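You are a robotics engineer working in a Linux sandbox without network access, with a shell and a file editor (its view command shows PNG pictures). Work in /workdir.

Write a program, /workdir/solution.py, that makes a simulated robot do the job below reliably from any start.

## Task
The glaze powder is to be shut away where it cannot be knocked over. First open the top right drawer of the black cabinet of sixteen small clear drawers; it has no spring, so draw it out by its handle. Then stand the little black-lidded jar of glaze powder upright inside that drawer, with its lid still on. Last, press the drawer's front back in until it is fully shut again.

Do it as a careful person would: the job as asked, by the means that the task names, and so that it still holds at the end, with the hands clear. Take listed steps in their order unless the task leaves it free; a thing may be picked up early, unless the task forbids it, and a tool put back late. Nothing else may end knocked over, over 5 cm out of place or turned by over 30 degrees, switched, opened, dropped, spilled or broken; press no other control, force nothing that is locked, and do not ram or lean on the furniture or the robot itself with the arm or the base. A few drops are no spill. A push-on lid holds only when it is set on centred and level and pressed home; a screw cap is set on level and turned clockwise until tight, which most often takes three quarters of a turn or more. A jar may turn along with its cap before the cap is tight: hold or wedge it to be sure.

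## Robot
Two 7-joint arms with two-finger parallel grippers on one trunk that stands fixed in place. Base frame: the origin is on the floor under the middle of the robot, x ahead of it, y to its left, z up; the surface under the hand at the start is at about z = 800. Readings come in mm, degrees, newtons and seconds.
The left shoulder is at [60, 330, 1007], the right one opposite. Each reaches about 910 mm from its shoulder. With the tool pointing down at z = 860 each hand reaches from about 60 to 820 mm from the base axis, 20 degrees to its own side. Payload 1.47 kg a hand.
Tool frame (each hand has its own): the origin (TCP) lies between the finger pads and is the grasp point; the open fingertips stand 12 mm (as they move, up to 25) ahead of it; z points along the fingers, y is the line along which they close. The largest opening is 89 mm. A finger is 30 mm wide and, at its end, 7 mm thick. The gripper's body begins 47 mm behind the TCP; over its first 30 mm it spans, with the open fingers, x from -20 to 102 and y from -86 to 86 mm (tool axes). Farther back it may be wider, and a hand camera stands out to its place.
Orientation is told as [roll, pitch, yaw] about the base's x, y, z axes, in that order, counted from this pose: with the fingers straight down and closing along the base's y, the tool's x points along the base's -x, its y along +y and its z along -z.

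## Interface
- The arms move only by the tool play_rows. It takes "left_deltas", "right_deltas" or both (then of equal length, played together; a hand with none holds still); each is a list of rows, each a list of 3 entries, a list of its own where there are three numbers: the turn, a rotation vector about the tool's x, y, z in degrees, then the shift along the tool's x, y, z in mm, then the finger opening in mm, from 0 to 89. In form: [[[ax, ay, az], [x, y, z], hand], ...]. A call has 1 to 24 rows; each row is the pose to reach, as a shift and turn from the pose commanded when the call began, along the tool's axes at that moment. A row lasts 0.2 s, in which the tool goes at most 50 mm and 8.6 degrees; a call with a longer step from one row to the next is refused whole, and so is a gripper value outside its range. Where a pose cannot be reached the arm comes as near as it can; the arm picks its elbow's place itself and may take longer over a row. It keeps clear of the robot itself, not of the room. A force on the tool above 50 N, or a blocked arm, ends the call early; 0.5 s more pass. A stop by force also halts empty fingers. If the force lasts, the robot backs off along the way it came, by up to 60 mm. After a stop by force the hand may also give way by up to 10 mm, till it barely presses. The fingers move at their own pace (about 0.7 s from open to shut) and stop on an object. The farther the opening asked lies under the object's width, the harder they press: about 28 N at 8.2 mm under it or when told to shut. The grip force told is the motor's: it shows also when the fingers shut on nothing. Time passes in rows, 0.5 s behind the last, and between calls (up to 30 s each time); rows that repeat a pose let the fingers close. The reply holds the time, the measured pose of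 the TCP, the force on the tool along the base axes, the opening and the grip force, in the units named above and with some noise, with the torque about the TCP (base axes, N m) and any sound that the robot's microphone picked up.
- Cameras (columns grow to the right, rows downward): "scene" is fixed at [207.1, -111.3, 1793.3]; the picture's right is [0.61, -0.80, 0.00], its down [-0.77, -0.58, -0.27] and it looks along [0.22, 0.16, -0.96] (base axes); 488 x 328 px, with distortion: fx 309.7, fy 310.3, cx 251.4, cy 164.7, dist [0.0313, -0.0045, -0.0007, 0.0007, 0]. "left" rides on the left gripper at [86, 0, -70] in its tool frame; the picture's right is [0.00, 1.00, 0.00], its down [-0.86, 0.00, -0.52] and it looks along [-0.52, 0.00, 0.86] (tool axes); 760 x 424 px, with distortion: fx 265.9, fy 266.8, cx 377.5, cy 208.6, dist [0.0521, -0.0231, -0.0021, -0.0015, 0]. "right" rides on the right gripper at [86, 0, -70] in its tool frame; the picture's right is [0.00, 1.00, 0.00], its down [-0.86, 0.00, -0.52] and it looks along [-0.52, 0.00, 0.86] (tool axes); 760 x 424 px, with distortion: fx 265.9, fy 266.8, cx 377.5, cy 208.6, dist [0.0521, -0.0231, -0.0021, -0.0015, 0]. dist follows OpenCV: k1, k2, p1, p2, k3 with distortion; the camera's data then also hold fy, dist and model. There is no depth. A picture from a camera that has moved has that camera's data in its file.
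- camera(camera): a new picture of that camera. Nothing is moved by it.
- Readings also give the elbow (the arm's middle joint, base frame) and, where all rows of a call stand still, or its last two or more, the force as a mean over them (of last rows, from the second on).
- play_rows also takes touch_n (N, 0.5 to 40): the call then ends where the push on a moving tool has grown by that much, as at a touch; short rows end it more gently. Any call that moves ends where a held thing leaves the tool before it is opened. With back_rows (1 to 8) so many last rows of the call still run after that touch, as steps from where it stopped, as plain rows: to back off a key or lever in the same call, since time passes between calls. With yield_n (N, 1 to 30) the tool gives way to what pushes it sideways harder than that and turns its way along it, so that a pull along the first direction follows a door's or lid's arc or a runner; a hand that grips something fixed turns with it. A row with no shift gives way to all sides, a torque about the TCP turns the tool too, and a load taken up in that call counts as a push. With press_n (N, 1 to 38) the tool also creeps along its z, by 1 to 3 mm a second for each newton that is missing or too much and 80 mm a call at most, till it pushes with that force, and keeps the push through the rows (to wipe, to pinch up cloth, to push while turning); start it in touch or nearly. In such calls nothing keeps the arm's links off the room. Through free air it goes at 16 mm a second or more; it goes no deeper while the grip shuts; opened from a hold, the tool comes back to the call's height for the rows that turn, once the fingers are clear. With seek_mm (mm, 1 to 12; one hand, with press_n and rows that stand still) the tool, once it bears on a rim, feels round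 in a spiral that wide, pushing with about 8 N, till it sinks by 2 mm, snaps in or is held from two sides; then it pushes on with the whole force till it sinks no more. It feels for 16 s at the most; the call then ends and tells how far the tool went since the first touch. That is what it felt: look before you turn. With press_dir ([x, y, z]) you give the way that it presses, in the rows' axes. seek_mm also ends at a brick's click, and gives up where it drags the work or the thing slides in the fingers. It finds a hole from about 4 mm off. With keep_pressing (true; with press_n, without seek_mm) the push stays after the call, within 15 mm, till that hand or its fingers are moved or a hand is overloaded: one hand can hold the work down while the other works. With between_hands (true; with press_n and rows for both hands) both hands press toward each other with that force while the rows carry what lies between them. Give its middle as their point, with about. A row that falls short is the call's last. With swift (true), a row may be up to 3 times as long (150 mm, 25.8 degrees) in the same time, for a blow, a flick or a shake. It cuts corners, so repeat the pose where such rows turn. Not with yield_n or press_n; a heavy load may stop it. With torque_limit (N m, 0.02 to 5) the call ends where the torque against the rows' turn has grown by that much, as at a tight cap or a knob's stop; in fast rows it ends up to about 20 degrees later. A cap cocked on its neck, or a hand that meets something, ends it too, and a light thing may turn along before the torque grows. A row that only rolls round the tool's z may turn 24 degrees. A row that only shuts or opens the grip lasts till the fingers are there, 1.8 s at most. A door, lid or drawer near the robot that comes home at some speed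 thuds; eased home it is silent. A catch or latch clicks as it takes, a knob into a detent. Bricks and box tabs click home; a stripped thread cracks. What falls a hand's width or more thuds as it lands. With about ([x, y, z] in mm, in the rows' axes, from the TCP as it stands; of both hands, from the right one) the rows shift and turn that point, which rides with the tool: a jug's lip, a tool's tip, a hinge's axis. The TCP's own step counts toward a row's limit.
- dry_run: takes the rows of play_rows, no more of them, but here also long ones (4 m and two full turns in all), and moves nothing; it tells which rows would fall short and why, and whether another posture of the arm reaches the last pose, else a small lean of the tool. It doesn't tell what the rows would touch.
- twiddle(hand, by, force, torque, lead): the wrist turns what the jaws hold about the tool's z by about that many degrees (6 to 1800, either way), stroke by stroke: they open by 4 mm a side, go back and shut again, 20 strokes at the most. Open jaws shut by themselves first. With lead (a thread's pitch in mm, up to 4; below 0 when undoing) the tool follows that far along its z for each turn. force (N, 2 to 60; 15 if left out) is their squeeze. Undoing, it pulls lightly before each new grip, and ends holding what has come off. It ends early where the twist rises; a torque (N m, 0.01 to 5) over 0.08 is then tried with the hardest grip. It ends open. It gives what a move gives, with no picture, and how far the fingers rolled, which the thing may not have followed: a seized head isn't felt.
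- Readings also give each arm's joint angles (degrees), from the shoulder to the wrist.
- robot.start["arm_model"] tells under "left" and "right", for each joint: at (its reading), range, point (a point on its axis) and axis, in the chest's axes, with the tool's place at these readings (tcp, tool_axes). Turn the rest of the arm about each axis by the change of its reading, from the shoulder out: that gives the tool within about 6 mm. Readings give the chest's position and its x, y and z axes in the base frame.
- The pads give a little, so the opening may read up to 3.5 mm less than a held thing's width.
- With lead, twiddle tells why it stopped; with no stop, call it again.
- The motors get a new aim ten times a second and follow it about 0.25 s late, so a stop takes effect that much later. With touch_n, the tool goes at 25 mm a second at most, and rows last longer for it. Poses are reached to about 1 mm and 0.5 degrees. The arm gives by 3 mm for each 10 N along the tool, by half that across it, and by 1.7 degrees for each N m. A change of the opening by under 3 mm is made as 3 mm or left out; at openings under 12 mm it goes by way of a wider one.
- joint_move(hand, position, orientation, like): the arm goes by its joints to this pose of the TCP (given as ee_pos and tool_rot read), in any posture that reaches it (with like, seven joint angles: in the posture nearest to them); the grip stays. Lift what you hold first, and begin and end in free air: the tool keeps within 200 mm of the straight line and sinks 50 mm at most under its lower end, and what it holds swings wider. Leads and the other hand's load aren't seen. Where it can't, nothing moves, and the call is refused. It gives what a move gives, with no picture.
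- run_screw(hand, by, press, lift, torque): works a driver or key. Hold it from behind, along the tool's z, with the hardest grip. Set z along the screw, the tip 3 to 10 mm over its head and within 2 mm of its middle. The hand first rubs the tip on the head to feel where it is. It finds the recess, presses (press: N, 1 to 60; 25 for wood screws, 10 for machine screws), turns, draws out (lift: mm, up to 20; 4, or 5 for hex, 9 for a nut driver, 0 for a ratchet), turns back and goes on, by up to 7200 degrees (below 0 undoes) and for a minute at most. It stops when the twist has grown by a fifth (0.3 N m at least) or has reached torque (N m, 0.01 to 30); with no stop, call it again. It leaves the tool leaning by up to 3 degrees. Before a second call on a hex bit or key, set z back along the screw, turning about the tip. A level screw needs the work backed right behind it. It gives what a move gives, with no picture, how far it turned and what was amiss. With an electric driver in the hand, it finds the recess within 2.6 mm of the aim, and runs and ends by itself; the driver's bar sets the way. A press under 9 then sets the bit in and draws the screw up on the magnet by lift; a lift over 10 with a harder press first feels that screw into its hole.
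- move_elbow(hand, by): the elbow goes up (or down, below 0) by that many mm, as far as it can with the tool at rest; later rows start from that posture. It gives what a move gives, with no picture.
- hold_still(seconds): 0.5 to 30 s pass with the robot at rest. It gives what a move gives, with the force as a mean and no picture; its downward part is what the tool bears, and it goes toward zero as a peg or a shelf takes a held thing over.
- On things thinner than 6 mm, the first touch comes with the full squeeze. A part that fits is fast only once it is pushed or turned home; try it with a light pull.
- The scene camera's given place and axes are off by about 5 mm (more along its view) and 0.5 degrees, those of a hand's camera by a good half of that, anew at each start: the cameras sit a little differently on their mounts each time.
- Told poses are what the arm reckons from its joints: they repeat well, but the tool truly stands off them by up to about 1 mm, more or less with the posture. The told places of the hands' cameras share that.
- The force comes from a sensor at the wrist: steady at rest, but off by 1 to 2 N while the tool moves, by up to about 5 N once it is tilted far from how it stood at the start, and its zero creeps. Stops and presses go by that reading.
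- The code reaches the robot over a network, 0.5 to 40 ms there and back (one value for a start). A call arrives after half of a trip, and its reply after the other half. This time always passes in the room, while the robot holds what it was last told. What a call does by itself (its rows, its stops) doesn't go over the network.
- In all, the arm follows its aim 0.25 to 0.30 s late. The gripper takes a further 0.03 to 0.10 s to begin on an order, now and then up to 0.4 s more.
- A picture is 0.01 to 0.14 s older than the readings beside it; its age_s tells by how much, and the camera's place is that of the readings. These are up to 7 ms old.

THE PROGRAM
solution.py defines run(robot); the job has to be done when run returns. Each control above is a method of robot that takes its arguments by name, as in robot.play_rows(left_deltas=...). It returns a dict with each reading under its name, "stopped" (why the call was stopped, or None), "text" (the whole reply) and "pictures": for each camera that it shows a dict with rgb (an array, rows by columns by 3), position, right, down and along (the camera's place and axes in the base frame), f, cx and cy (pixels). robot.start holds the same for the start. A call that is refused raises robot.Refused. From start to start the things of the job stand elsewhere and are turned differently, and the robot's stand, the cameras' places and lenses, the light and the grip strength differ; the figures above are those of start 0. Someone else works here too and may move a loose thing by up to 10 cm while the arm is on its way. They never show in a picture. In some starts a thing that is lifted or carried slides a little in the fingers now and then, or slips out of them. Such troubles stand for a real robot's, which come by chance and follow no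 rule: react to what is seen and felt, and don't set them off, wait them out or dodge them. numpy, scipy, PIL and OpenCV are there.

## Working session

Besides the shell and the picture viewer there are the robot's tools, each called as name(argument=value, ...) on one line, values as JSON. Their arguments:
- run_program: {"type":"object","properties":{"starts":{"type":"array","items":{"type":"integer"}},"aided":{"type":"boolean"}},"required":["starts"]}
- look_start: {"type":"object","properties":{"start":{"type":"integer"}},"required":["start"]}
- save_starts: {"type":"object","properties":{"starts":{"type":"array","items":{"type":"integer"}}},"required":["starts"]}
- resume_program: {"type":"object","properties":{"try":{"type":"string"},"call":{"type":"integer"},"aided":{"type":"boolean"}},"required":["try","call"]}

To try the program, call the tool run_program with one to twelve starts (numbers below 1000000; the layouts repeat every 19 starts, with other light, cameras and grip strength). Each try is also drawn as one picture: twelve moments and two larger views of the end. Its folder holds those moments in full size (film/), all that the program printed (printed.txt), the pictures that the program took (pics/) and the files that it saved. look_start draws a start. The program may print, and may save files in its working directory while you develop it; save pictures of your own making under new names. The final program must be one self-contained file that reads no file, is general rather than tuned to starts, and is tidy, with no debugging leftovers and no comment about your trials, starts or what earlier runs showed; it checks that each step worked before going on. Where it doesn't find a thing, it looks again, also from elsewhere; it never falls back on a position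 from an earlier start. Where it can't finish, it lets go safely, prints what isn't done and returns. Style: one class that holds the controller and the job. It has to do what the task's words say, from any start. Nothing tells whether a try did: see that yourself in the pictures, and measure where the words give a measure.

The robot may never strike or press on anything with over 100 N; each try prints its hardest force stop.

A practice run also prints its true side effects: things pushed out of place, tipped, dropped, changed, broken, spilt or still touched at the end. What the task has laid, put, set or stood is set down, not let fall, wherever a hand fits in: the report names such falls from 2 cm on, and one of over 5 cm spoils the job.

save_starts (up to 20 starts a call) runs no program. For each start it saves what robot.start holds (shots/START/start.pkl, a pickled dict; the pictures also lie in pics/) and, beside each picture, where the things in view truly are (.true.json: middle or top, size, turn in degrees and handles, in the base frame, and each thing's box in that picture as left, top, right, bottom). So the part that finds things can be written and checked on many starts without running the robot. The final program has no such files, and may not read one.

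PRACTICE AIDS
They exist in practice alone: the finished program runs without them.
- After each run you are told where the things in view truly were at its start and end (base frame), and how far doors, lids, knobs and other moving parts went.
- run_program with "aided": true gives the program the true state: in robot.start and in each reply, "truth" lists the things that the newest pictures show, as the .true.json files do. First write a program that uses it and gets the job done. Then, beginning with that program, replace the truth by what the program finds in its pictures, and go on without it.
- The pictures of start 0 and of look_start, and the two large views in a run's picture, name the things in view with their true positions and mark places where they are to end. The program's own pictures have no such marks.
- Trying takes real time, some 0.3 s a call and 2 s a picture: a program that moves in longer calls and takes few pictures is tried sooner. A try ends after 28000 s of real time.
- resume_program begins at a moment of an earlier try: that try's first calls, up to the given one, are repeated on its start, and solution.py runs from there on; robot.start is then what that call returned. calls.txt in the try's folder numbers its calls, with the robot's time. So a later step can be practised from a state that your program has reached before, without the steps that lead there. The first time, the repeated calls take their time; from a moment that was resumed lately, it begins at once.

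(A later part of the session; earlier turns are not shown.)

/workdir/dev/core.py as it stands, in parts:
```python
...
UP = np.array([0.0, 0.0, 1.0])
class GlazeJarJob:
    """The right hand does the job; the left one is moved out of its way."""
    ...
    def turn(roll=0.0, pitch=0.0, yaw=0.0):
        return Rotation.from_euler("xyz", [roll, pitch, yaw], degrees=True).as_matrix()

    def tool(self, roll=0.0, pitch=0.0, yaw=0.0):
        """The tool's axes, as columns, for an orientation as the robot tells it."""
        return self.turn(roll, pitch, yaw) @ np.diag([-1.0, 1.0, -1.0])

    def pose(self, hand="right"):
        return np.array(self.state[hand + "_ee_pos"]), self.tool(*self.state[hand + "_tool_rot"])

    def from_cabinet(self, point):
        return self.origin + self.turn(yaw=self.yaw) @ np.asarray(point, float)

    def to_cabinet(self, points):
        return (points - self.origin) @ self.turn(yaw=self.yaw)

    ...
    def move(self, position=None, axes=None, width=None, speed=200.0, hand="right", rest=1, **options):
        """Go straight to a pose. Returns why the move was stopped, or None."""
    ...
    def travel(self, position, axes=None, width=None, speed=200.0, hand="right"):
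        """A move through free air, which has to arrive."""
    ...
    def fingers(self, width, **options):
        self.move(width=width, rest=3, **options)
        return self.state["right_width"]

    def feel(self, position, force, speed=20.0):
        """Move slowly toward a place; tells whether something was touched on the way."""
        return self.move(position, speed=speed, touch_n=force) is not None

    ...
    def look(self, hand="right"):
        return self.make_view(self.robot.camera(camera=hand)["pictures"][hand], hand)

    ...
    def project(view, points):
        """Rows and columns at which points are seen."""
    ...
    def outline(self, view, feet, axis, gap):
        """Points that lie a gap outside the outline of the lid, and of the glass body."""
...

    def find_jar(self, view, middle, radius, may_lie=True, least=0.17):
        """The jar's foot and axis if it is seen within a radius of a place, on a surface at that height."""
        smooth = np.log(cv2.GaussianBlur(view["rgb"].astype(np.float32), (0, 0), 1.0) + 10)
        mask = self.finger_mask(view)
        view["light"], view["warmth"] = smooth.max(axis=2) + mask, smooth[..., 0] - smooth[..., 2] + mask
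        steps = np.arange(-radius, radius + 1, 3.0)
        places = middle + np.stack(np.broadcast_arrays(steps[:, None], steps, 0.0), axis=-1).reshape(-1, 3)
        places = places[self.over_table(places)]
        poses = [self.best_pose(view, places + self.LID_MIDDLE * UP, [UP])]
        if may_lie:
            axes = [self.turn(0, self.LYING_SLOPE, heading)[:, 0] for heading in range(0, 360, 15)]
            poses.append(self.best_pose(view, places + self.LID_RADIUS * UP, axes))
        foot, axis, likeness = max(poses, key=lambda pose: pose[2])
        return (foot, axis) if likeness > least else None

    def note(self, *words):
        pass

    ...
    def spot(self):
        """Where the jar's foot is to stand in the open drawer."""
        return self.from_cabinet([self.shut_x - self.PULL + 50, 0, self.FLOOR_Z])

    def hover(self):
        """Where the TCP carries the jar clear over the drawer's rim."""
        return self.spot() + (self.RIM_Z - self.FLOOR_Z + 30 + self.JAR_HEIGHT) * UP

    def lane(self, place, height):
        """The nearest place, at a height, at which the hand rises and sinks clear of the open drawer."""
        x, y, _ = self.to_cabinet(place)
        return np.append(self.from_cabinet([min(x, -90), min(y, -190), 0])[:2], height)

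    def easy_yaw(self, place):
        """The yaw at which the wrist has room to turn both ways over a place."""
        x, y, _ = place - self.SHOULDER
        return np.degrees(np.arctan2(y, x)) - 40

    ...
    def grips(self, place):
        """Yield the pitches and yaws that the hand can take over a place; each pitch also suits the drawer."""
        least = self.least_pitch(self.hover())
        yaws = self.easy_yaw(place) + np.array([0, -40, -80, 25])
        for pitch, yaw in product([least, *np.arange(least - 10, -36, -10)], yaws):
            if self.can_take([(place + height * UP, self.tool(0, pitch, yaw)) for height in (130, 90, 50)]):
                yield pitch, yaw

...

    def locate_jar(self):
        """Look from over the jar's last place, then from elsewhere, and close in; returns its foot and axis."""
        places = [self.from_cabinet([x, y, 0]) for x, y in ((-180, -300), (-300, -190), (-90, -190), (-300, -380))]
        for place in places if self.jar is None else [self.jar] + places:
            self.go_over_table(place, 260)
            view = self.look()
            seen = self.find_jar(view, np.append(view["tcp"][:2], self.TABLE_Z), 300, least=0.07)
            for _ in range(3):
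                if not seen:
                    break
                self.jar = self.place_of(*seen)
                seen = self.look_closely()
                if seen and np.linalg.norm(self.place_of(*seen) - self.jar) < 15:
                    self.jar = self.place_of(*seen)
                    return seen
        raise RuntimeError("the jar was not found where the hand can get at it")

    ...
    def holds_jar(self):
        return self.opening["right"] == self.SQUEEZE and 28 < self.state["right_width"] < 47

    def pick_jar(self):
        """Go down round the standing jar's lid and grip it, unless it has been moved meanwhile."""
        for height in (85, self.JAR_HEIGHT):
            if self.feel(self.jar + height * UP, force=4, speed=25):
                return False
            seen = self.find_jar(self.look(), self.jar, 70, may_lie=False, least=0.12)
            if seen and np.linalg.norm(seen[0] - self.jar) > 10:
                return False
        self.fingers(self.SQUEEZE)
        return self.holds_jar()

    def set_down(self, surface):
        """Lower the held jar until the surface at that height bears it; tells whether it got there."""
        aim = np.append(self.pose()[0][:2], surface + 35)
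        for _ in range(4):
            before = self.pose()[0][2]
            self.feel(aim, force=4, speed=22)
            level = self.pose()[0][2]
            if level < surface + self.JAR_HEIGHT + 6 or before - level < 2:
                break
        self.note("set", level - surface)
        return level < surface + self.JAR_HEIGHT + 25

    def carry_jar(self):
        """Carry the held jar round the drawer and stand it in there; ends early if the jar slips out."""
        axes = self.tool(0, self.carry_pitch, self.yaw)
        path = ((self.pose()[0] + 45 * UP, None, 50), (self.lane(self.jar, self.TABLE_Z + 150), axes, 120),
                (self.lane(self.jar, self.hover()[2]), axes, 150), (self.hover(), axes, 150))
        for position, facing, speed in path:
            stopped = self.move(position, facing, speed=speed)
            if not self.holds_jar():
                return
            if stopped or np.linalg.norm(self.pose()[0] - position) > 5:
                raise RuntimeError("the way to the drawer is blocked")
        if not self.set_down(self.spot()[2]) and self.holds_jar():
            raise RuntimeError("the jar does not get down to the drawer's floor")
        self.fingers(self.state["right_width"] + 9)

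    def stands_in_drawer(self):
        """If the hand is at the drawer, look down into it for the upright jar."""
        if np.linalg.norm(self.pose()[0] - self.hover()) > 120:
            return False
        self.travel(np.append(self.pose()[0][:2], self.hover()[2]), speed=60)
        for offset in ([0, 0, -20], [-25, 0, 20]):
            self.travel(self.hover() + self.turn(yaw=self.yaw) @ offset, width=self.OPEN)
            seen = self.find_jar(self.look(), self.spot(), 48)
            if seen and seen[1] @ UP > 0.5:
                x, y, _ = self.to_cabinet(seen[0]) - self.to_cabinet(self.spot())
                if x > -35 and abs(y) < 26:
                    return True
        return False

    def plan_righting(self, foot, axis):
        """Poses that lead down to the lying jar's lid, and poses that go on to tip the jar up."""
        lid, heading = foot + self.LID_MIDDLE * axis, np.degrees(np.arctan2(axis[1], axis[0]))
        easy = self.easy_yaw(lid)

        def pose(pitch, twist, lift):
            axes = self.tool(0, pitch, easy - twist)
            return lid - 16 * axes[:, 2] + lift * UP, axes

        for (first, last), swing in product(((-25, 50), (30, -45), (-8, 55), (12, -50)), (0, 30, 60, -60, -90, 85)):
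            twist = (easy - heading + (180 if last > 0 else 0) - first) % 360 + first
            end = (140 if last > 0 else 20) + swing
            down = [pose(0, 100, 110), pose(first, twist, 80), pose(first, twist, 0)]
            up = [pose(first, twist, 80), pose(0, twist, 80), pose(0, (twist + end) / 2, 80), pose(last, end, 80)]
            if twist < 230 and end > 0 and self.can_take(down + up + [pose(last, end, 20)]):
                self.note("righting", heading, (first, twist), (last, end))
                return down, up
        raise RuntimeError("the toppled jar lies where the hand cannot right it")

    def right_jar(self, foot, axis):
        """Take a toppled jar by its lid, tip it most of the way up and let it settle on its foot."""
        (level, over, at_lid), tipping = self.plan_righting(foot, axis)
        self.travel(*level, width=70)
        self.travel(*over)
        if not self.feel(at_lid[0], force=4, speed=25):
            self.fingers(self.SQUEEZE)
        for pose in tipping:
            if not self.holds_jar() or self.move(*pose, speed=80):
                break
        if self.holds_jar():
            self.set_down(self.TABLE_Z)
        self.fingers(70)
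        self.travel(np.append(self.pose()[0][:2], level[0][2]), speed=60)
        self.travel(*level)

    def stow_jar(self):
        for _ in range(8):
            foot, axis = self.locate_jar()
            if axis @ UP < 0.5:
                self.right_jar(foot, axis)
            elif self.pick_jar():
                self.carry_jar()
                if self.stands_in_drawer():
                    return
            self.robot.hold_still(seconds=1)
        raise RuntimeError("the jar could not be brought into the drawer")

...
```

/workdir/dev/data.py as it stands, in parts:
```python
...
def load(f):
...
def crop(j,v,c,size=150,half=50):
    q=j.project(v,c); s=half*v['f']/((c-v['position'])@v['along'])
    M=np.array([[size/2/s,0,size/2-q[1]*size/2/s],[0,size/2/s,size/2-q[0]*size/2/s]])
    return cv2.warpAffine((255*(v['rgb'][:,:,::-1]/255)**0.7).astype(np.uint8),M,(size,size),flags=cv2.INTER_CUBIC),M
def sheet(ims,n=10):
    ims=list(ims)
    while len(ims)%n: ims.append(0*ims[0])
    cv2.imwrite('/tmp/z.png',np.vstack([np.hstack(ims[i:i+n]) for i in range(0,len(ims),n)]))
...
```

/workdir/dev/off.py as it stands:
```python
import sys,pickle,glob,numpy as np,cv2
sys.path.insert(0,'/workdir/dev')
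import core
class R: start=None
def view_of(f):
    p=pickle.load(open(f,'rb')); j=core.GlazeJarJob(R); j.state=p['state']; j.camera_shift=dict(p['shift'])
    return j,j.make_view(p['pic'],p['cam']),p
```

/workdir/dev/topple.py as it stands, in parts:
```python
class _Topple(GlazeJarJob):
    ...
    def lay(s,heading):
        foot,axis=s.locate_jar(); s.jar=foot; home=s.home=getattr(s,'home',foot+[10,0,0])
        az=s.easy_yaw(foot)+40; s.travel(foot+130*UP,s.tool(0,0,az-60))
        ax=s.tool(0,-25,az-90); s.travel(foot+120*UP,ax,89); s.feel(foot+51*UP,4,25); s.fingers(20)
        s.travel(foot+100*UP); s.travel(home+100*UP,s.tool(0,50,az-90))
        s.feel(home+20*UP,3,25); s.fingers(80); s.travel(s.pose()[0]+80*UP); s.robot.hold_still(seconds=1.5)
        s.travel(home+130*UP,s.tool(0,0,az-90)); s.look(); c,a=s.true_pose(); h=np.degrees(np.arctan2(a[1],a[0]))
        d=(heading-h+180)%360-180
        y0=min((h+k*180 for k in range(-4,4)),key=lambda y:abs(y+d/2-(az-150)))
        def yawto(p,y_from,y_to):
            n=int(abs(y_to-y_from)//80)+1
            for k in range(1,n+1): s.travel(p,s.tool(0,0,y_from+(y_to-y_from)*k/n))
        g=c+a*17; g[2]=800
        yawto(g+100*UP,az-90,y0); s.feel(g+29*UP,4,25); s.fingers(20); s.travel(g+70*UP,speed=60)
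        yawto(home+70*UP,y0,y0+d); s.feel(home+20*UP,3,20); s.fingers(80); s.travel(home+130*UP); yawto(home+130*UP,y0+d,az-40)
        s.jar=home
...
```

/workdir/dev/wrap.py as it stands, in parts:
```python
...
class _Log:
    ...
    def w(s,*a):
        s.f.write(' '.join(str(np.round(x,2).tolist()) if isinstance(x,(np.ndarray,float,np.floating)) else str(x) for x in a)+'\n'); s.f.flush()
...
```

```bash
cd /workdir; f(){ sed 's/<stow_jar//g; s/ F \[[^]]*\]//; s/np.float64//g' | cut -c1-175; }; for d in runs/014_*; do echo == $d; grep "righting\|=== after\|leant\|blocked\|left the tool" $d/log.txt | f | cut -c1-150; done; echo; tail -12 runs/014_start14/log.txt | sed 's/<stow_jar//g' | cut -c1-330; echo; tail -9 runs/014_start11/log.txt | f; echo; grep -n "" runs/014_start13/log.txt | sed -n '/=== laid/,$p' | grep -v "go_over" | head -40 | f
```

```text
== runs/014_start11
23 travel<lay 41.0 [399.8, -294.9, 900.0] [0.2, -25.0, -83.9] w 19.5 q [46, -17, -25, 145, -35, 63, -54] | J [403.0, -300.0, 824.0] 0 D 120.0 STOP in 
== runs/014_start13
== runs/014_start14
   note righting 63.8 (-25, (92.99148050728974)) (50, 80)
   note === after {'name': 'glaze powder jar', 'centre': [397.0, -246.0, 824.0], 'size': [44.0, 44.0, 48.0], 'yaw': 48.0, 'tilt': 0, 'foot_top_z': [80
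   note righting 145.6 (-25, (10.979925503847596)) (50, 80)
   note === after {'name': 'glaze powder jar', 'centre': [406.0, -248.0, 824.0], 'size': [44.0, 44.0, 48.0], 'yaw': -150.0, 'tilt': 0, 'foot_top_z': [
   note righting -111.89 (30, (88.01442000898561)) (-45, 20)
   note === after {'name': 'glaze powder jar', 'centre': [390.0, -216.0, 824.0], 'size': [44.0, 44.0, 48.0], 'yaw': -106.0, 'tilt': 0, 'foot_top_z': [

   note === seen lying [395.93, -216.97, 820.13] [0.87, -0.49, -0.08] truth [395.0, -218.0, 821.0] [0.9, -0.43, -0.09]
228 dry_run right hand would fall short: row 2, 3, 4, 5, 6, 7, 8 (row 2: joint 2, 7 at its end (1 is at the shoulder); short by 11.0 mm and 88.0 degrees; another posture of the arm reaches the last pose)
229 dry_run right hand would fall short: row 2, 3, 4, 5, 6 (row 2: joint 2, 7 at its end (1 is at the shoulder); short by 11.0 mm and 88.0 degrees; another posture of the arm reaches the last pose)
230 dry_run right hand would fall short: row 2, 3, 4, 5, 6 (row 2: joint 2, 7 at its end (1 is at the shoulder); short by 11.0 mm and 88.0 degrees; another posture of the arm reaches the last pose)
231 dry_run right hand would fall short: row 2, 3, 4, 5, 6, 7, 8 (row 2: joint 2, 7 at its end (1 is at the shoulder); short by 11.0 mm and 88.0 degrees; another posture of the arm reaches the last pose)
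232 dry_run right hand would fall short: row 2, 3, 4, 5, 6, 7, 8 (row 2: joint 2, 7 at its end (1 is at the shoulder); short by 10.0 mm and 82.0 degrees; another posture of the arm reaches the last pose)
233 dry_run right hand would fall short: row 2, 3, 4, 5, 6 (row 2: joint 2, 7 at its end (1 is at the shoulder); short by 10.0 mm and 82.0 degrees; another posture of the arm reaches the last pose)
234 dry_run right hand would fall short: row 2, 3, 4, 5, 6 (row 2: joint 2, 7 at its end (1 is at the shoulder); short by 10.0 mm and 82.0 degrees; another posture of the arm reaches the last pose)
235 dry_run right hand would fall short: row 2, 3, 4, 5, 6, 7, 8 (row 2: joint 2, 7 at its end (1 is at the shoulder); short by 10.0 mm and 82.0 degrees; another posture of the arm reaches the last pose)
   note === FAILED the toppled jar lies where the hand cannot right it
236 fingers<let_go 389.7 [397.3, -217.5, 929.7] [-0.2, -13.2, -21.4] F [0.1, 0.0, 0.2] w 88.8 q [20, -27, 3, 152, -11, 46, -129] | J [395.0, -218.0, 821.0] 96 D 120.1   
237 let_go 391.9 [382.5, -211.3, 997.6] [-0.2, -13.2, -21.4] F [0.5, -0.2, 0.0] w 88.8 q [22, -34, 4, 145, -9, 60, -130] | J [395.0, -218.0, 821.0] 96 D 120.1   

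   note jar [399.98, -294.74, 800.0] [0.0, 0.0, 1.0] 0.81 0.9
   note jar [419.18, -269.43, 822.15] [-0.07, -0.99, -0.08] 0.2 0.59
19 travel<lay 32.5 [400.0, -294.6, 930.4] [0.0, -0.2, -54.1] w 88.8 q [51, -30, -42, 144, -23, 61, -101] | J [400.0, -295.0, 824.0] 0 D 120.0   
20 travel<lay 34.4 [400.6, -294.6, 918.9] [0.2, -25.1, -83.9] w 88.8 q [44, -18, -22, 143, -34, 66, -55] | J [400.0, -295.0, 824.0] 0 D 120.0   
21 feel<lay 38.0 [399.3, -294.7, 851.8] [0.2, -25.1, -83.9] w 88.8 q [43, -10, -24, 148, -36, 53, -51] | J [400.0, -295.0, 824.0] 0 D 120.0   
22 fingers<lay 39.8 [399.3, -294.5, 852.1] [0.1, -25.1, -83.8] w 37.2 q [43, -10, -24, 148, -36, 53, -51] | J [400.0, -295.0, 824.0] 0 D 120.0   
23 travel<lay 41.0 [399.8, -294.9, 900.0] [0.2, -25.0, -83.9] w 19.5 q [46, -17, -25, 145, -35, 63, -54] | J [403.0, -300.0, 824.0] 0 D 120.0 STOP in row 3 (right hand): the h
24 fingers<let_go 42.6 [399.9, -294.9, 900.0] [0.2, -25.1, -83.9] w 29.5 q [46, -17, -25, 145, -35, 63, -54] | J [403.0, -300.0, 824.0] 0 D 120.0   
25 let_go 45.0 [396.4, -264.9, 963.4] [0.2, -25.1, -83.9] w 29.5 q [48, -20, -20, 137, -31, 75, -55] | J [403.0, -300.0, 824.0] 0 D 120.0   

51:   note === laid 5
55:47 CAM right look<locate_jar | J [449.0, -259.0, 821.0] 96 D 119.5
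56:   note jar [577.14, -320.25, 800.0] [0.0, 0.0, 1.0] 0.24 0.58
57:   note jar [428.68, -267.88, 822.15] [0.96, 0.25, -0.08] 0.4 0.71
58:48 dry_run every row is in reach
59:49 travel<look_closely<locate_jar 89.8 [453.5, -262.5, 930.1] [-0.1, -20.0, -30.2] w 88.5 q [42, -22, -25, 147, -35, 44, -109] | J [449.0, -259.0, 821.0] 96 D 119.5   
60:50 CAM right look<look_closely<locate_jar | J [449.0, -259.0, 821.0] 96 D 119.5
61:   note jar [541.54, -251.14, 800.0] [0.0, 0.0, 1.0] 0.12 0.44
62:   note jar [430.81, -275.82, 822.15] [0.88, 0.47, -0.08] 0.39 0.59
63:51 dry_run every row is in reach
64:52 travel<look_closely<locate_jar 92.4 [453.5, -260.9, 929.8] [0.2, -19.9, -70.3] w 88.5 q [38, -12, -18, 136, -28, 58, -73] | J [449.0, -259.0, 821.0] 96 D 119.5   
65:53 CAM right look<look_closely<locate_jar | J [449.0, -259.0, 821.0] 96 D 119.5
66:   note jar [556.12, -236.55, 800.0] [0.0, 0.0, 1.0] 0.13 0.37
67:   note jar [429.47, -269.82, 822.15] [0.95, 0.31, -0.08] 0.37 0.63
68:54 dry_run every row is in reach
69:55 travel<look_closely<locate_jar 95.1 [453.3, -261.8, 930.3] [-0.3, -20.2, -109.8] w 88.5 q [36, -2, -17, 124, -17, 71, -44] | J [449.0, -259.0, 821.0] 96 D 119.5   
70:56 CAM right look<look_closely<locate_jar | J [449.0, -259.0, 821.0] 96 D 119.5
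71:   note jar [574.71, -282.94, 800.0] [0.0, 0.0, 1.0] 0.15 0.51
72:   note jar [424.26, -240.68, 822.15] [0.95, -0.31, -0.08] 0.35 0.52
76:60 CAM right look<locate_jar | J [449.0, -259.0, 821.0] 96 D 119.5
77:   note jar [582.56, -322.41, 800.0] [0.0, 0.0, 1.0] 0.19 0.57
78:   note jar [424.94, -261.81, 822.15] [0.99, 0.11, -0.08] 0.43 0.69
79:61 dry_run every row is in reach
80:62 travel<look_closely<locate_jar 103.7 [449.8, -259.7, 930.0] [-0.3, -19.7, -29.8] w 88.5 q [37, -22, -20, 147, -32, 44, -111] | J [449.0, -259.0, 821.0] 96 D 119.5   
81:63 CAM right look<look_closely<locate_jar | J [449.0, -259.0, 821.0] 96 D 119.5
82:   note jar [540.37, -250.35, 800.0] [0.0, 0.0, 1.0] 0.09 0.44
83:   note jar [429.58, -274.37, 822.15] [0.9, 0.43, -0.08] 0.43 0.59
84:64 dry_run every row is in reach
85:65 travel<look_closely<locate_jar 106.5 [450.6, -258.7, 930.4] [0.4, -19.8, -69.7] w 88.5 q [33, -12, -13, 137, -27, 57, -74] | J [449.0, -259.0, 821.0] 96 D 119.5   
86:66 CAM right look<look_closely<locate_jar | J [449.0, -259.0, 821.0] 96 D 119.5
87:   note jar [521.52, -349.05, 800.0] [0.0, 0.0, 1.0] 0.09 0.36
88:   note jar [429.07, -269.24, 822.15] [0.95, 0.29, -0.08] 0.36 0.61
89:67 dry_run every row is in reach
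90:68 travel<look_closely<locate_jar 109.2 [450.0, -258.7, 930.1] [-0.2, -20.3, -109.5] w 88.5 q [31, -2, -12, 125, -17, 71, -44] | J [449.0, -259.0, 821.0] 96 D 119.5   
91:69 CAM right look<look_closely<locate_jar | J [449.0, -259.0, 821.0] 96 D 119.5
92:   note jar [573.57, -281.95, 800.0] [0.0, 0.0, 1.0] 0.2 0.5
93:   note jar [423.56, -246.83, 822.15] [0.97, -0.21, -0.08] 0.41 0.56
97:73 CAM right look<locate_jar | J [449.0, -259.0, 821.0] 96 D 119.5
98:   note jar [564.75, -313.39, 800.0] [0.0, 0.0, 1.0] 0.2 0.58
99:   note jar [432.79, -277.55, 822.15] [0.84, 0.54, -0.08] 0.32 0.7
```

```bash
cd /workdir; cat > /tmp/show.py <<'E'
import sys; sys.path.insert(0,'/workdir/dev')
from data import *
ims=[]
for n in (47,50,53,56,60,63,66,69):
    f='/workdir/runs/014_start13/v%03d.pkl'%n
    j,v,ft,a=load(f); im,M=crop(j,v,ft+24*a,size=370,half=60)
    N=[]; j.note=lambda *y:N.append(y); c=ft+24*a
    j.find_jar(v,np.append(c[:2],800)+[1,1,0],60)
    for f_,a_,col in ((ft,a,(0,255,0)),(N[1][1],N[1][2],(0,0,255))):
        for p in np.concatenate(j.outline(v,f_,a_,0)):
            q=j.project(v,p); u=M@[q[1],q[0],1]; cv2.circle(im,(int(u[0]),int(u[1])),2,col,-1)
    ims.append(im)
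sheet(ims,4)
E
python /tmp/show.py
```

```text
(no output)
```

View /tmp/z.png

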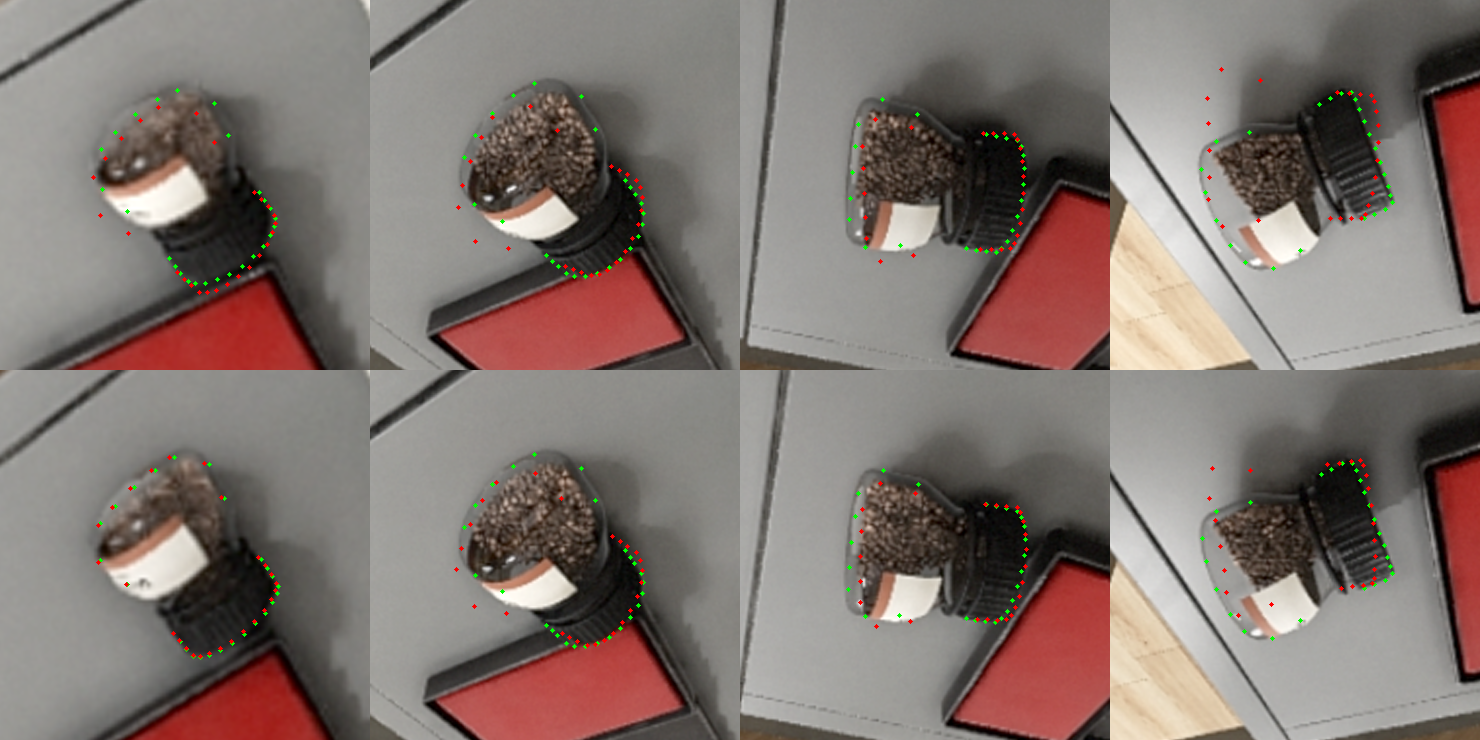

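```bash
cd /workdir; python - <<'E'
s=open('dev/core.py').read()
s=s.replace("may_lie=True, least=0.17):","may_lie=True, least=0.1):")
s=s.replace("may_lie=False, least=0.12)","may_lie=False, least=0.13)")
s=s.replace("self.find_jar(self.look(), self.spot(), 48)","self.find_jar(self.look(), self.spot(), 48, least=0.3)")
s=s.replace('''    def locate_jar(self):
        """Look from over the jar's last place, then from elsewhere, and close in; returns its foot and axis."""
        places = [self.from_cabinet([x, y, 0]) for x, y in ((-180, -300), (-300, -190), (-90, -190), (-300, -380))]
        for place in places if self.jar is None else [self.jar] + places:
''','''    def locate_jar(self, attempt):
        """Search from one viewpoint after another, and close in; returns the jar's foot and axis."""
        places = [] if self.jar is None else [self.jar]
        places += [self.from_cabinet([x, y, 0]) for x, y in ((-180, -300), (-300, -190), (-90, -190), (-300, -380))]
        for place in np.roll(places, -(attempt // 2), axis=0):
''')
s=s.replace('''        for _ in range(8):
            foot, axis = self.locate_jar()''','''        for attempt in range(8):
            foot, axis = self.locate_jar(attempt)''')
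s=s.replace("down = [pose(0, 100, 110), pose(first, twist, 80), pose(first, twist, 0)]","down = [pose(first, twist, 80), pose(first, twist, 0)]")
s=s.replace('''        (level, over, at_lid), tipping = self.plan_righting(foot, axis)
        self.travel(*level, width=70)
''','''        level = self.lane(self.jar, self.TABLE_Z + 130), self.tool(yaw=self.easy_yaw(self.jar) - 100)
        self.travel(*level, width=70)
        (over, at_lid), tipping = self.plan_righting(foot, axis)
''')
open('dev/core.py','w').write(s)
s=open('dev/topple.py').read()
s=s.replace("s.locate_jar()","s.locate_jar(0)")
s=s.replace("        s.travel(foot+100*UP); s.travel(home","        if s.move(foot+100*UP): s.note('=== slipped'); s.robot.hold_still(seconds=1); return s.lay(heading)\n        s.travel(home")
open('dev/topple.py','w').write(s)
E
cat dev/core.py dev/wrap.py dev/topple.py > solution.py; python -c "import solution"
```

```text
(no output)
```

run_program(starts=[14,11,13], aided=true)

```text
start 14: the program ran to its end; ended at 482 s after 274 calls; force stops 0; side effects: none; picture: runs/015_start14/film.png
truly, at the start (base frame, mm): top right parts cabinet drawer middle [659.0, 24.0, 1048.0], slid to 0.0 (shut 0.0, open 125.0); glaze powder jar middle [400.0, -229.0, 824.0], turned -90.0 degrees; top right parts cabinet drawer inside top [661.0, 24.0, 1031.0], turned -90.0 degrees; model door step middle [617.0, 216.0, 1035.0], turned -99.0 degrees; top third parts cabinet drawer middle [659.0, 121.0, 1048.0], slid to 0.0 (shut 0.0, open 125.0); top second parts cabinet drawer middle [659.0, 218.0, 1048.0], slid to 0.0 (shut 0.0, open 125.0); model plank middle [614.0, 121.0, 959.0], turned -95.0 degrees; model kerbstone middle [617.0, 24.0, 964.0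], turned -82.0 degrees; model door step middle [660.0, 220.0, 1035.0], turned -83.0 degrees
truly, at the end (base frame, mm): top right parts cabinet drawer middle [659.0, 24.0, 1048.0], slid to -0.0 (shut 0.0, open 125.0); glaze powder jar middle [635.0, 25.0, 1055.0], turned 18.0 degrees; top right parts cabinet drawer inside top [661.0, 24.0, 1031.0], turned -90.0 degrees; lid middle [635.0, 25.0, 1076.0], turned 18.0 degrees; model kerbstone middle [617.0, 24.0, 964.0], turned -82.0 degrees; top third parts cabinet drawer middle [659.0, 121.0, 1048.0], slid to 0.0 (shut 0.0, open 125.0); model plank middle [614.0, 121.0, 959.0], turned -95.0 degrees; second right parts cabinet drawer middle [659.0, 24.0, 975.0], slid to 0.0 (shut 0.0, open 125.0); model kerbstone middle [657.0, 24.0, 964.0], turned -96.0 degrees; model door step middle [617.0, 216.0, 1035.0], turned -99.0 degrees; second third parts cabinet drawer middle [659.0, 121.0, 975.0], slid to 0.0 (shut 0.0, open 125.0); model plank middle [659.0, 124.0, 959.0], turned -90.0 degrees; balsa strip middle [619.0, 24.0, 887.0], turned -83.0 degrees; top second parts cabinet drawer middle [659.0, 218.0, 1048.0], slid to 0.0 (shut 0.0, open 125.0); model door step middle [660.0, 220.0, 1035.0], turned -83.0 degrees; third right parts cabinet drawer middle [659.0, 24.0, 902.0], slid to 0.0 (shut 0.0, open 125.0)
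truly, parts that move: top right parts cabinet drawer slides from 0 (shut) to 125 (open) mm: 0 at the start, 0 to 119.2 on the way, -0 at the end; top third parts cabinet drawer slides from 0 (shut) to 125 (open) mm: 0 at the start, 0 to 0 on the way, 0 at the end; top second parts cabinet drawer slides from 0 (shut) to 125 (open) mm: 0 at the start, 0 to 0 on the way, 0 at the end; top left parts cabinet drawer slides from 0 (shut) to 125 (open) mm: 0 at the start, 0 to 0 on the way, 0 at the end; second second parts cabinet drawer slides from 0 (shut) to 125 (open) mm: 0 at the start, 0 to 0 on the way, 0 at the end; second left parts cabinet drawer slides from 0 (shut) to 125 (open) mm: 0 at the start, 0 to 0 on the way, 0 at the end; second third parts cabinet drawer slides from 0 (shut) to 125 (open) mm: 0 at the start, 0 to 0 on the way, 0 at the end; second right parts cabinet drawer slides from 0 (shut) to 125 (open) mm: 0 at the start, 0 to 0 on the way, 0 at the end
Done: the jar stands in the shut drawer.

start 11: the program ran to its end; ended at 489 s after 273 calls; force stops 0; side effects: none; picture: runs/015_start11/film.png
truly, at the start (base frame, mm): top right parts cabinet drawer middle [659.0, 24.0, 1048.0], slid to 0.0 (shut 0.0, open 125.0); glaze powder jar middle [400.0, -295.0, 824.0], turned -90.0 degrees; lid middle [400.0, -295.0, 845.0], turned -90.0 degrees; model door step middle [617.0, 217.0, 1035.0], turned -99.0 degrees; model kerbstone middle [617.0, 24.0, 964.0], turned -82.0 degrees; top third parts cabinet drawer middle [659.0, 121.0, 1048.0], slid to 0.0 (shut 0.0, open 125.0); second right parts cabinet drawer middle [659.0, 24.0, 975.0], slid to 0.0 (shut 0.0, open 125.0); record board middle [430.0, -155.0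, 801.0], turned -86.0 degrees; top second parts cabinet drawer middle [659.0, 218.0, 1048.0], slid to 0.0 (shut 0.0, open 125.0); model plank middle [614.0, 121.0, 959.0], turned -95.0 degrees; model door step middle [660.0, 220.0, 1035.0], turned -83.0 degrees
truly, at the end (base frame, mm): top right parts cabinet drawer middle [659.0, 24.0, 1048.0], slid to -0.0 (shut 0.0, open 125.0); glaze powder jar middle [636.0, 24.0, 1055.0], turned 4.0 degrees; lid middle [636.0, 24.0, 1076.0], turned 4.0 degrees; model kerbstone middle [617.0, 24.0, 964.0], turned -82.0 degrees; top third parts cabinet drawer middle [659.0, 121.0, 1048.0], slid to 0.0 (shut 0.0, open 125.0); model plank middle [614.0, 121.0, 959.0], turned -95.0 degrees; second right parts cabinet drawer middle [659.0, 24.0, 975.0], slid to 0.0 (shut 0.0, open 125.0); model kerbstone middle [657.0, 24.0, 964.0], turned -96.0 degrees; model door step middle [617.0, 217.0, 1035.0], turned -99.0 degrees; second third parts cabinet drawer middle [659.0, 121.0, 975.0], slid to 0.0 (shut 0.0, open 125.0); model plank middle [659.0, 124.0, 959.0], turned -90.0 degrees; balsa strip middle [619.0, 25.0, 887.0], turned -83.0 degrees; top second parts cabinet drawer middle [659.0, 218.0, 1048.0], slid to 0.0 (shut 0.0, open 125.0); model door step middle [660.0, 220.0, 1035.0], turned -83.0 degrees; third right parts cabinet drawer middle [659.0, 24.0, 902.0], slid to 0.0 (shut 0.0, open 125.0); cork tile middle [618.0, 218.0, 960.0], turned -97.0 degrees
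truly, parts that move: top right parts cabinet drawer slides from 0 (shut) to 125 (open) mm: 0 at the start, 0 to 120.4 on the way, -0 at the end; top third parts cabinet drawer slides from 0 (shut) to 125 (open) mm: 0 at the start, 0 to 0 on the way, 0 at the end; second right parts cabinet drawer slides from 0 (shut) to 125 (open) mm: 0 at the start, 0 to 0 on the way, 0 at the end; top second parts cabinet drawer slides from 0 (shut) to 125 (open) mm: 0 at the start, 0 to 0 on the way, 0 at the end; top left parts cabinet drawer slides from 0 (shut) to 125 (open) mm: 0 at the start, 0 to 0 on the way, 0 at the end; second second parts cabinet drawer slides from 0 (shut) to 125 (open) mm: 0 at the start, 0 to 0 on the way, 0 at the end; second left parts cabinet drawer slides from 0 (shut) to 125 (open) mm: 0 at the start, 0 to 0 on the way, 0 at the end; second third parts cabinet drawer slides from 0 (shut) to 125 (open) mm: 0 at the start, 0 to 0 on the way, 0 at the end
Done: the jar stands in the shut drawer.

start 13: the program ran to its end; ended at 510 s after 292 calls; force stops 0; side effects: none; picture: runs/015_start13/film.png
truly, at the start (base frame, mm): top right parts cabinet drawer middle [709.0, 24.0, 1048.0], slid to 0.0 (shut 0.0, open 125.0); glaze powder jar middle [414.0, -260.0, 824.0], turned -90.0 degrees; top right parts cabinet drawer inside top [710.0, 24.0, 1031.0], turned -90.0 degrees; model door step middle [667.0, 217.0, 1035.0], turned -99.0 degrees; top third parts cabinet drawer middle [709.0, 121.0, 1048.0], slid to 0.0 (shut 0.0, open 125.0); top second parts cabinet drawer middle [709.0, 218.0, 1048.0], slid to 0.0 (shut 0.0, open 125.0); model plank middle [664.0, 121.0, 959.0], turned -95.0 degrees; model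 cobble middle [666.0, 315.0, 1036.0], turned -86.0 degrees; model door step middle [710.0, 220.0, 1035.0], turned -83.0 degrees; cork tile middle [668.0, 218.0, 960.0], turned -97.0 degrees; lid middle [414.0, -260.0, 845.0], turned -90.0 degrees; model kerbstone middle [667.0, 24.0, 964.0], turned -82.0 degrees; marker pen middle [434.0, 100.0, 809.0], turned -80.0 degrees; second third parts cabinet drawer middle [709.0, 121.0, 975.0], slid to 0.0 (shut 0.0, open 125.0); top left parts cabinet drawer middle [709.0, 315.0, 1048.0], slid to 0.0 (shut 0.0, open 125.0); model plank middle [709.0, 124.0, 959.0], turned -90.0 degrees
truly, at the end (base frame, mm): top right parts cabinet drawer middle [709.0, 24.0, 1048.0], slid to -0.0 (shut 0.0, open 125.0); glaze powder jar middle [694.0, 23.0, 1055.0], turned 55.0 degrees; top right parts cabinet drawer inside top [711.0, 24.0, 1031.0], turned -90.0 degrees; lid middle [694.0, 23.0, 1076.0], turned 55.0 degrees; model kerbstone middle [667.0, 24.0, 964.0], turned -82.0 degrees; top third parts cabinet drawer middle [709.0, 121.0, 1048.0], slid to 0.0 (shut 0.0, open 125.0); model plank middle [664.0, 121.0, 959.0], turned -95.0 degrees; second right parts cabinet drawer middle [709.0, 24.0, 975.0], slid to 0.0 (shut 0.0, open 125.0); model kerbstone middle [707.0, 24.0, 964.0], turned -96.0 degrees; model door step middle [667.0, 217.0, 1035.0], turned -99.0 degrees; second third parts cabinet drawer middle [709.0, 121.0, 975.0], slid to 0.0 (shut 0.0, open 125.0); model plank middle [709.0, 124.0, 959.0], turned -90.0 degrees; balsa strip middle [669.0, 25.0, 887.0], turned -83.0 degrees; top second parts cabinet drawer middle [709.0, 218.0, 1048.0], slid to 0.0 (shut 0.0, open 125.0); model door step middle [710.0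, 220.0, 1035.0], turned -83.0 degrees; third right parts cabinet drawer middle [709.0, 24.0, 902.0], slid to 0.0 (shut 0.0, open 125.0)
truly, parts that move: top right parts cabinet drawer slides from 0 (shut) to 125 (open) mm: 0 at the start, 0 to 119.9 on the way, -0 at the end; top third parts cabinet drawer slides from 0 (shut) to 125 (open) mm: 0 at the start, 0 to 0 on the way, 0 at the end; top second parts cabinet drawer slides from 0 (shut) to 125 (open) mm: 0 at the start, 0 to 0 on the way, 0 at the end; second third parts cabinet drawer slides from 0 (shut) to 125 (open) mm: 0 at the start, 0 to 0 on the way, 0 at the end; top left parts cabinet drawer slides from 0 (shut) to 125 (open) mm: 0 at the start, 0 to 0 on the way, 0 at the end; second second parts cabinet drawer slides from 0 (shut) to 125 (open) mm: 0 at the start, 0 to 0 on the way, 0 at the end; second left parts cabinet drawer slides from 0 (shut) to 125 (open) mm: 0 at the start, 0 to 0 on the way, 0 at the end; second right parts cabinet drawer slides from 0 (shut) to 125 (open) mm: 0 at the start, 0 to 0 on the way, 0 at the end
Done: the jar stands in the shut drawer.
```

```bash
cd /workdir; f(){ sed 's/<stow_jar//g; s/ F \[[^]]*\]//; s/np.float64//g' | cut -c1-165; }; for d in runs/015_*; do echo == $d; grep -c righting $d/log.txt; grep "slipped\|leant\|blocked\|left the tool" $d/log.txt | f; grep -A2 "CAM.*stands_in" $d/log.txt | grep note; done; grep -v dry_run runs/015_start13/log.txt | tail -44 | head -34 | f
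```

```text
== runs/015_start11
4
   note jar [516.86, 23.5, 1029.67] [0.0, 0.0, 1.0] 0.8 0.94
   note jar [500.32, 12.59, 1051.82] [0.94, 0.33, -0.08] 0.48 0.72
== runs/015_start13
4
264 carry_jar 461.5 [413.8, -249.1, 1109.8] [-0.1, -21.1, 0.5] w 20.5 q [70, -50, -33, 131, -40, 79, -134] | J [404.0, -256.0, 824.0] 2 D 119.7 STOP in row 6 (right 
   note jar [576.63, 21.99, 1028.94] [0.0, 0.0, 1.0] 0.82 0.93
   note jar [580.29, 50.19, 1051.09] [0.6, -0.8, -0.09] 0.46 0.64
== runs/015_start14
4
   note jar [517.14, 24.32, 1029.64] [0.0, 0.0, 1.0] 0.7 0.98
   note jar [499.06, 19.14, 1051.78] [0.97, 0.21, -0.09] 0.6 0.68
259 feel<pick_jar 454.7 [414.0, -249.6, 850.8] [-0.2, -21.0, -26.9] w 88.8 q [66, -24, -50, 157, -60, 38, -89] | J [415.0, -249.0, 824.0] 0 D 119.7   
260 CAM right look<pick_jar | J [415.0, -249.0, 824.0] 0 D 119.7
   note jar [430.53, -260.25, 800.0] [0.0, 0.0, 1.0] 0.31 0.36
261 fingers<pick_jar 456.6 [414.2, -249.4, 851.3] [-0.2, -21.1, -26.9] w 36.8 q [66, -24, -50, 157, -60, 38, -89] | J [415.0, -249.0, 824.0] 0 D 119.7   
262 carry_jar 458.4 [414.2, -249.9, 896.0] [-0.2, -21.0, -26.9] w 36.8 q [64, -33, -45, 154, -55, 49, -94] | J [415.0, -250.0, 869.0] 0 D 119.7   
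263 carry_jar 459.9 [412.7, -249.9, 949.6] [-0.1, -21.1, 0.4] w 36.8 q [66, -50, -46, 154, -54, 56, -126] | J [414.0, -249.0, 923.0] 1 D 119.7   
264 carry_jar 461.5 [413.8, -249.1, 1109.8] [-0.1, -21.1, 0.5] w 20.5 q [70, -50, -33, 131, -40, 79, -134] | J [404.0, -256.0, 824.0] 2 D 119.7 STOP in row 6 (right 
265 stow_jar 463.0 [413.9, -249.1, 1109.7] [-0.1, -21.1, 0.4] w 20.5 q [70, -50, -33, 131, -40, 79, -133] | J [405.0, -256.0, 824.0] 0 D 119.7   
266 travel<go_over_table<locate_jar 464.0 [413.9, -249.1, 1109.7] [-0.1, -21.1, 0.4] w 20.5 q [70, -50, -33, 131, -40, 79, -133] | J [405.0, -256.0, 824.0] 0 D 119.7
267 travel<go_over_table<locate_jar 465.7 [413.9, -249.1, 1109.7] [-0.1, -21.1, 0.4] w 88.5 q [70, -50, -33, 131, -40, 79, -133] | J [405.0, -256.0, 824.0] 0 D 119.7
268 travel<go_over_table<locate_jar 467.5 [413.6, -249.8, 1060.5] [-0.1, -0.1, -27.2] w 88.5 q [70, -34, -43, 123, -23, 84, -118] | J [405.0, -256.0, 824.0] 0 D 119.
269 CAM right look<locate_jar | J [405.0, -256.0, 824.0] 0 D 119.7
   note jar [404.29, -255.63, 800.0] [0.0, 0.0, 1.0] 0.72 0.94
   note jar [388.15, -229.97, 822.15] [0.6, -0.79, -0.08] 0.53 0.87
271 travel<look_closely<locate_jar 469.7 [404.0, -255.4, 929.5] [0.2, -20.7, -27.8] w 88.5 q [59, -38, -37, 154, -49, 55, -98] | J [405.0, -256.0, 824.0] 0 D 119.7  
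272 CAM right look<look_closely<locate_jar | J [405.0, -256.0, 824.0] 0 D 119.7
   note jar [404.79, -256.07, 800.0] [0.0, 0.0, 1.0] 0.86 0.94
   note jar [394.04, -285.77, 822.15] [0.83, 0.55, -0.08] 0.37 0.53
273 feel<pick_jar 472.7 [405.2, -256.2, 884.7] [0.2, -20.7, -27.8] w 88.5 q [59, -32, -42, 157, -54, 46, -94] | J [405.0, -256.0, 824.0] 0 D 119.7   
274 CAM right look<pick_jar | J [405.0, -256.0, 824.0] 0 D 119.7
   note jar [407.94, -257.32, 800.0] [0.0, 0.0, 1.0] 0.43 0.49
275 feel<pick_jar 475.0 [405.0, -256.5, 851.1] [0.2, -20.7, -27.9] w 88.5 q [59, -25, -45, 159, -58, 37, -90] | J [405.0, -256.0, 824.0] 0 D 119.7   
276 CAM right look<pick_jar | J [405.0, -256.0, 824.0] 0 D 119.7
   note jar [426.24, -252.01, 800.0] [0.0, 0.0, 1.0] 0.25 0.44
277 fingers<pick_jar 476.9 [405.1, -256.4, 851.3] [0.2, -20.7, -27.8] w 37.2 q [59, -25, -45, 159, -58, 37, -90] | J [405.0, -256.0, 824.0] 0 D 119.7   
278 carry_jar 478.7 [404.5, -256.1, 896.6] [0.2, -20.7, -27.8] w 37.2 q [60, -34, -41, 157, -53, 49, -95] | J [405.0, -255.0, 869.0] 0 D 119.7   
279 carry_jar 480.2 [404.1, -255.5, 949.7] [-0.1, -21.1, 0.3] w 37.2 q [61, -50, -43, 156, -52, 55, -128] | J [405.0, -255.0, 922.0] 0 D 119.7   
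280 carry_jar 482.6 [404.7, -255.9, 1169.9] [-0.2, -21.1, 0.3] w 37.2 q [67, -47, -28, 121, -34, 86, -138] | J [405.0, -256.0, 1143.0] 0 D 119.7   
281 carry_jar 485.7 [565.1, 23.6, 1170.6] [-0.1, -21.1, 0.3] w 36.5 q [70, 22, -42, 67, 4, 78, -148] | J [568.0, 24.0, 1142.0] 9 D 119.7   
282 feel<set_down<carry_jar 490.7 [565.7, 23.7, 1085.5] [-0.1, -21.1, 0.2] w 36.5 q [73, 18, -40, 86, -1, 63, -144] | J [568.0, 24.0, 1057.0] 9 D 119.4 STOP in row 2
   note set 56.56
283 fingers<carry_jar 492.3 [565.7, 23.7, 1085.6] [-0.1, -21.1, 0.2] w 45.2 q [73, 18, -40, 86, -1, 63, -144] | J [575.0, 23.0, 1055.0] 0 D 119.4   
284 travel<stands_in_drawer 494.6 [565.1, 23.5, 1169.8] [-0.1, -21.1, 0.2] w 45.5 q [68, 21, -38, 67, 2, 78, -147] | J [575.0, 23.0, 1055.0] 0 D 119.4   
285 travel<stands_in_drawer 496.1 [565.0, 23.7, 1149.5] [0.2, -20.9, 0.2] w 88.8 q [69, 19, -38, 73, 0, 74, -146] | J [575.0, 23.0, 1055.0] 0 D 119.4   
```

```bash
cd /workdir; cat > dev/t11.py <<'E'
import sys; sys.path.insert(0,'/workdir/dev')
from off import *
class RB:
    start=dict(right_ee_pos=[400,-200,900],right_tool_rot=[0,0,0])
    def dry_run(s=None,**k): return dict(text='every row is in reach')
rows={}
for ox in (539.5,589.5,639.5,689.5):
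    j=core.GlazeJarJob(RB()); j.origin=np.array([ox,24,1058.]); j.yaw=0.; j.shut_x=-5.
    for x in range(-30,-261,-20):
        rows.setdefault(x,[]).append(''.join(str(min(9,len(list(j.grips(j.from_cabinet([x,y,-258])))))).replace('0','.') for y in range(100,-241,-20)))
print('     y=100 ... -240')
for x,r in rows.items(): print('%4d'%x,'  '.join(r))
E
python dev/t11.py
```

```text
     y=100 ... -240
 -30 ............279999  ............157799  ............124467  ............112222
 -50 ............279999  ............166799  ............144467  ............122224
 -70 ............279999  ............166899  ............144468  ............122224
 -90 ............289999  ............267899  ............144468  ............122224
-110 11.......111289999  11..........267899  21..........144468  11..........122224
-130 64321..11122299999  5332...11111267999  4332.....111144568  2221......1.122224
-150 754421233344699999  655411133332489999  445411121122366778  233211111111123334
-170 977456555564999999  776544445555789999  556544344333566778  333233222222233334
-190 999788778867999999  888987766667989999  667756444444666778  344433222222233344
-210 999999999999999999  999999888789989889  788876555556666788  444433333223333344
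-230 999999999999999999  999999999999999978  888876666668888677  444433333334443344
-250 999999999999999985  999999999999998877  888888888888877775  444444444444444444
```

```bash
cd /workdir; python - <<'E'
s=open('dev/core.py').read()
s=s.replace('''        return self.opening["right"] == self.SQUEEZE and 28 < self.state["right_width"] < 47
''','''        slipped = "left the tool" in (self.state.get("stopped") or "")
        return self.opening["right"] == self.SQUEEZE and 28 < self.state["right_width"] < 47 and not slipped
''')
a=s.index('    def set_down(self'); b=s.index('    def plan_righting(self')
s=s[:a]+'''    def set_down(self, surface):
        """Lower the held jar until something bears it; returns how high the TCP then is over the surface."""
        aim = np.append(self.pose()[0][:2], surface + 35)
        for _ in range(4):
            before = self.pose()[0][2] - surface
            self.feel(aim, force=4, speed=22)
            height = self.pose()[0][2] - surface
            if height < self.JAR_HEIGHT + 6 or before - height < 2 or not self.holds_jar():
                break
        self.note("set", height)
        return height

    def set_in_drawer(self):
        """Stand the jar on the drawer's floor and loosen the grip; False if it slipped out before."""
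        height = self.set_down(self.spot()[2])
        held = self.holds_jar()
        if held and height > self.JAR_HEIGHT + 25:
            raise RuntimeError("the jar does not get down to the drawer's floor")
        self.fingers(self.state["right_width"] + 9)
        return held

    def carry_jar(self):
        """Carry the held jar up beside the drawer and over it; False if it slips out on the way."""
        axes = self.tool(0, self.carry_pitch, self.yaw)
        path = ((self.pose()[0] + 45 * UP, None, 50), (self.lane(self.jar, self.TABLE_Z + 150), axes, 120),
                (self.lane(self.jar, self.hover()[2]), axes, 150), (self.hover(), axes, 150))
        for position, facing, speed in path:
            stopped = self.move(position, facing, speed=speed)
            if not self.holds_jar():
                return False
            if stopped or np.linalg.norm(self.pose()[0] - position) > 5:
                raise RuntimeError("the way to the drawer is blocked")
        return True

    def foot_in_drawer(self):
        """If the hand is at the drawer, look down into it; the jar's foot if it stands upright in there."""
        if np.linalg.norm(self.pose()[0] - self.hover()) > 120:
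            return None
        self.travel(np.append(self.pose()[0][:2], self.hover()[2]), speed=60)
        for offset in ([0, 0, -20], [-25, 0, 20], [0, -30, 0]):
            self.travel(self.hover() + self.turn(yaw=self.yaw) @ offset, width=self.OPEN)
            seen = self.find_jar(self.look(), self.spot(), 48, least=0.3)
            if seen and seen[1] @ UP > 0.5:
                x, y, _ = self.to_cabinet(seen[0]) - self.to_cabinet(self.spot())
                if x > -35 and abs(y) < 26:
                    return seen[0]
        return None

    def reseat_jar(self, foot):
        """Where the fingers fit round a jar that has slipped into the drawer, set it down on its spot anew."""
        self.travel(foot + (self.JAR_HEIGHT + 50) * UP, width=2 * self.LID_RADIUS + 10)
        if not self.feel(foot + self.JAR_HEIGHT * UP, force=3, speed=20):
            self.fingers(self.SQUEEZE)
            if self.holds_jar():
                self.move(self.spot() + (self.JAR_HEIGHT + 12) * UP, speed=25)
            self.set_in_drawer()

'''+s[b:]
s=s.replace('''                self.carry_jar()
                if self.stands_in_drawer():
                    return
''','''                placed = self.carry_jar() and self.set_in_drawer()
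                foot = self.foot_in_drawer()
                if foot is not None and not placed:
                    self.reseat_jar(foot)
                    foot = self.foot_in_drawer()
                if foot is not None:
                    return
''')
open('dev/core.py','w').write(s)
E
cat > dev/drop.py <<'E'

class _Drop(GlazeJarJob):
    """dev only: lets the jar go at chosen points of the carry, to exercise the recovery"""
    def carry_jar(s):
        if not s.D: return GlazeJarJob.carry_jar(s)
        off=s.D.pop(0); axes=s.tool(0,s.carry_pitch,s.yaw)
        for p,a in ((s.pose()[0]+45*UP,None),(s.lane(s.jar,950),axes),(s.lane(s.jar,s.hover()[2]),axes),(s.hover()+off,axes)):
            s.move(p,a,speed=150)
            if not s.holds_jar(): s.note('=== real slip'); return False
        s.fingers(44); s.fingers(s.SQUEEZE); s.note('=== dropped',off); return False
def run(robot):
    lg=_Log(robot); job=_Drop(lg); lg.job=job; job.note=lambda *a: lg.w('   note',*a)
    k=int(round(robot.start['right_ee_pos'][0]*10))%3
    job.D=[np.array([-100.,-110,0]),np.array([[0.,0,0],[-10,-8,0],[-5,-17,0]][k])]; job.run()
E
cat dev/core.py dev/wrap.py dev/drop.py > solution.py; python -c "import solution"
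```

```text
(no output)
```

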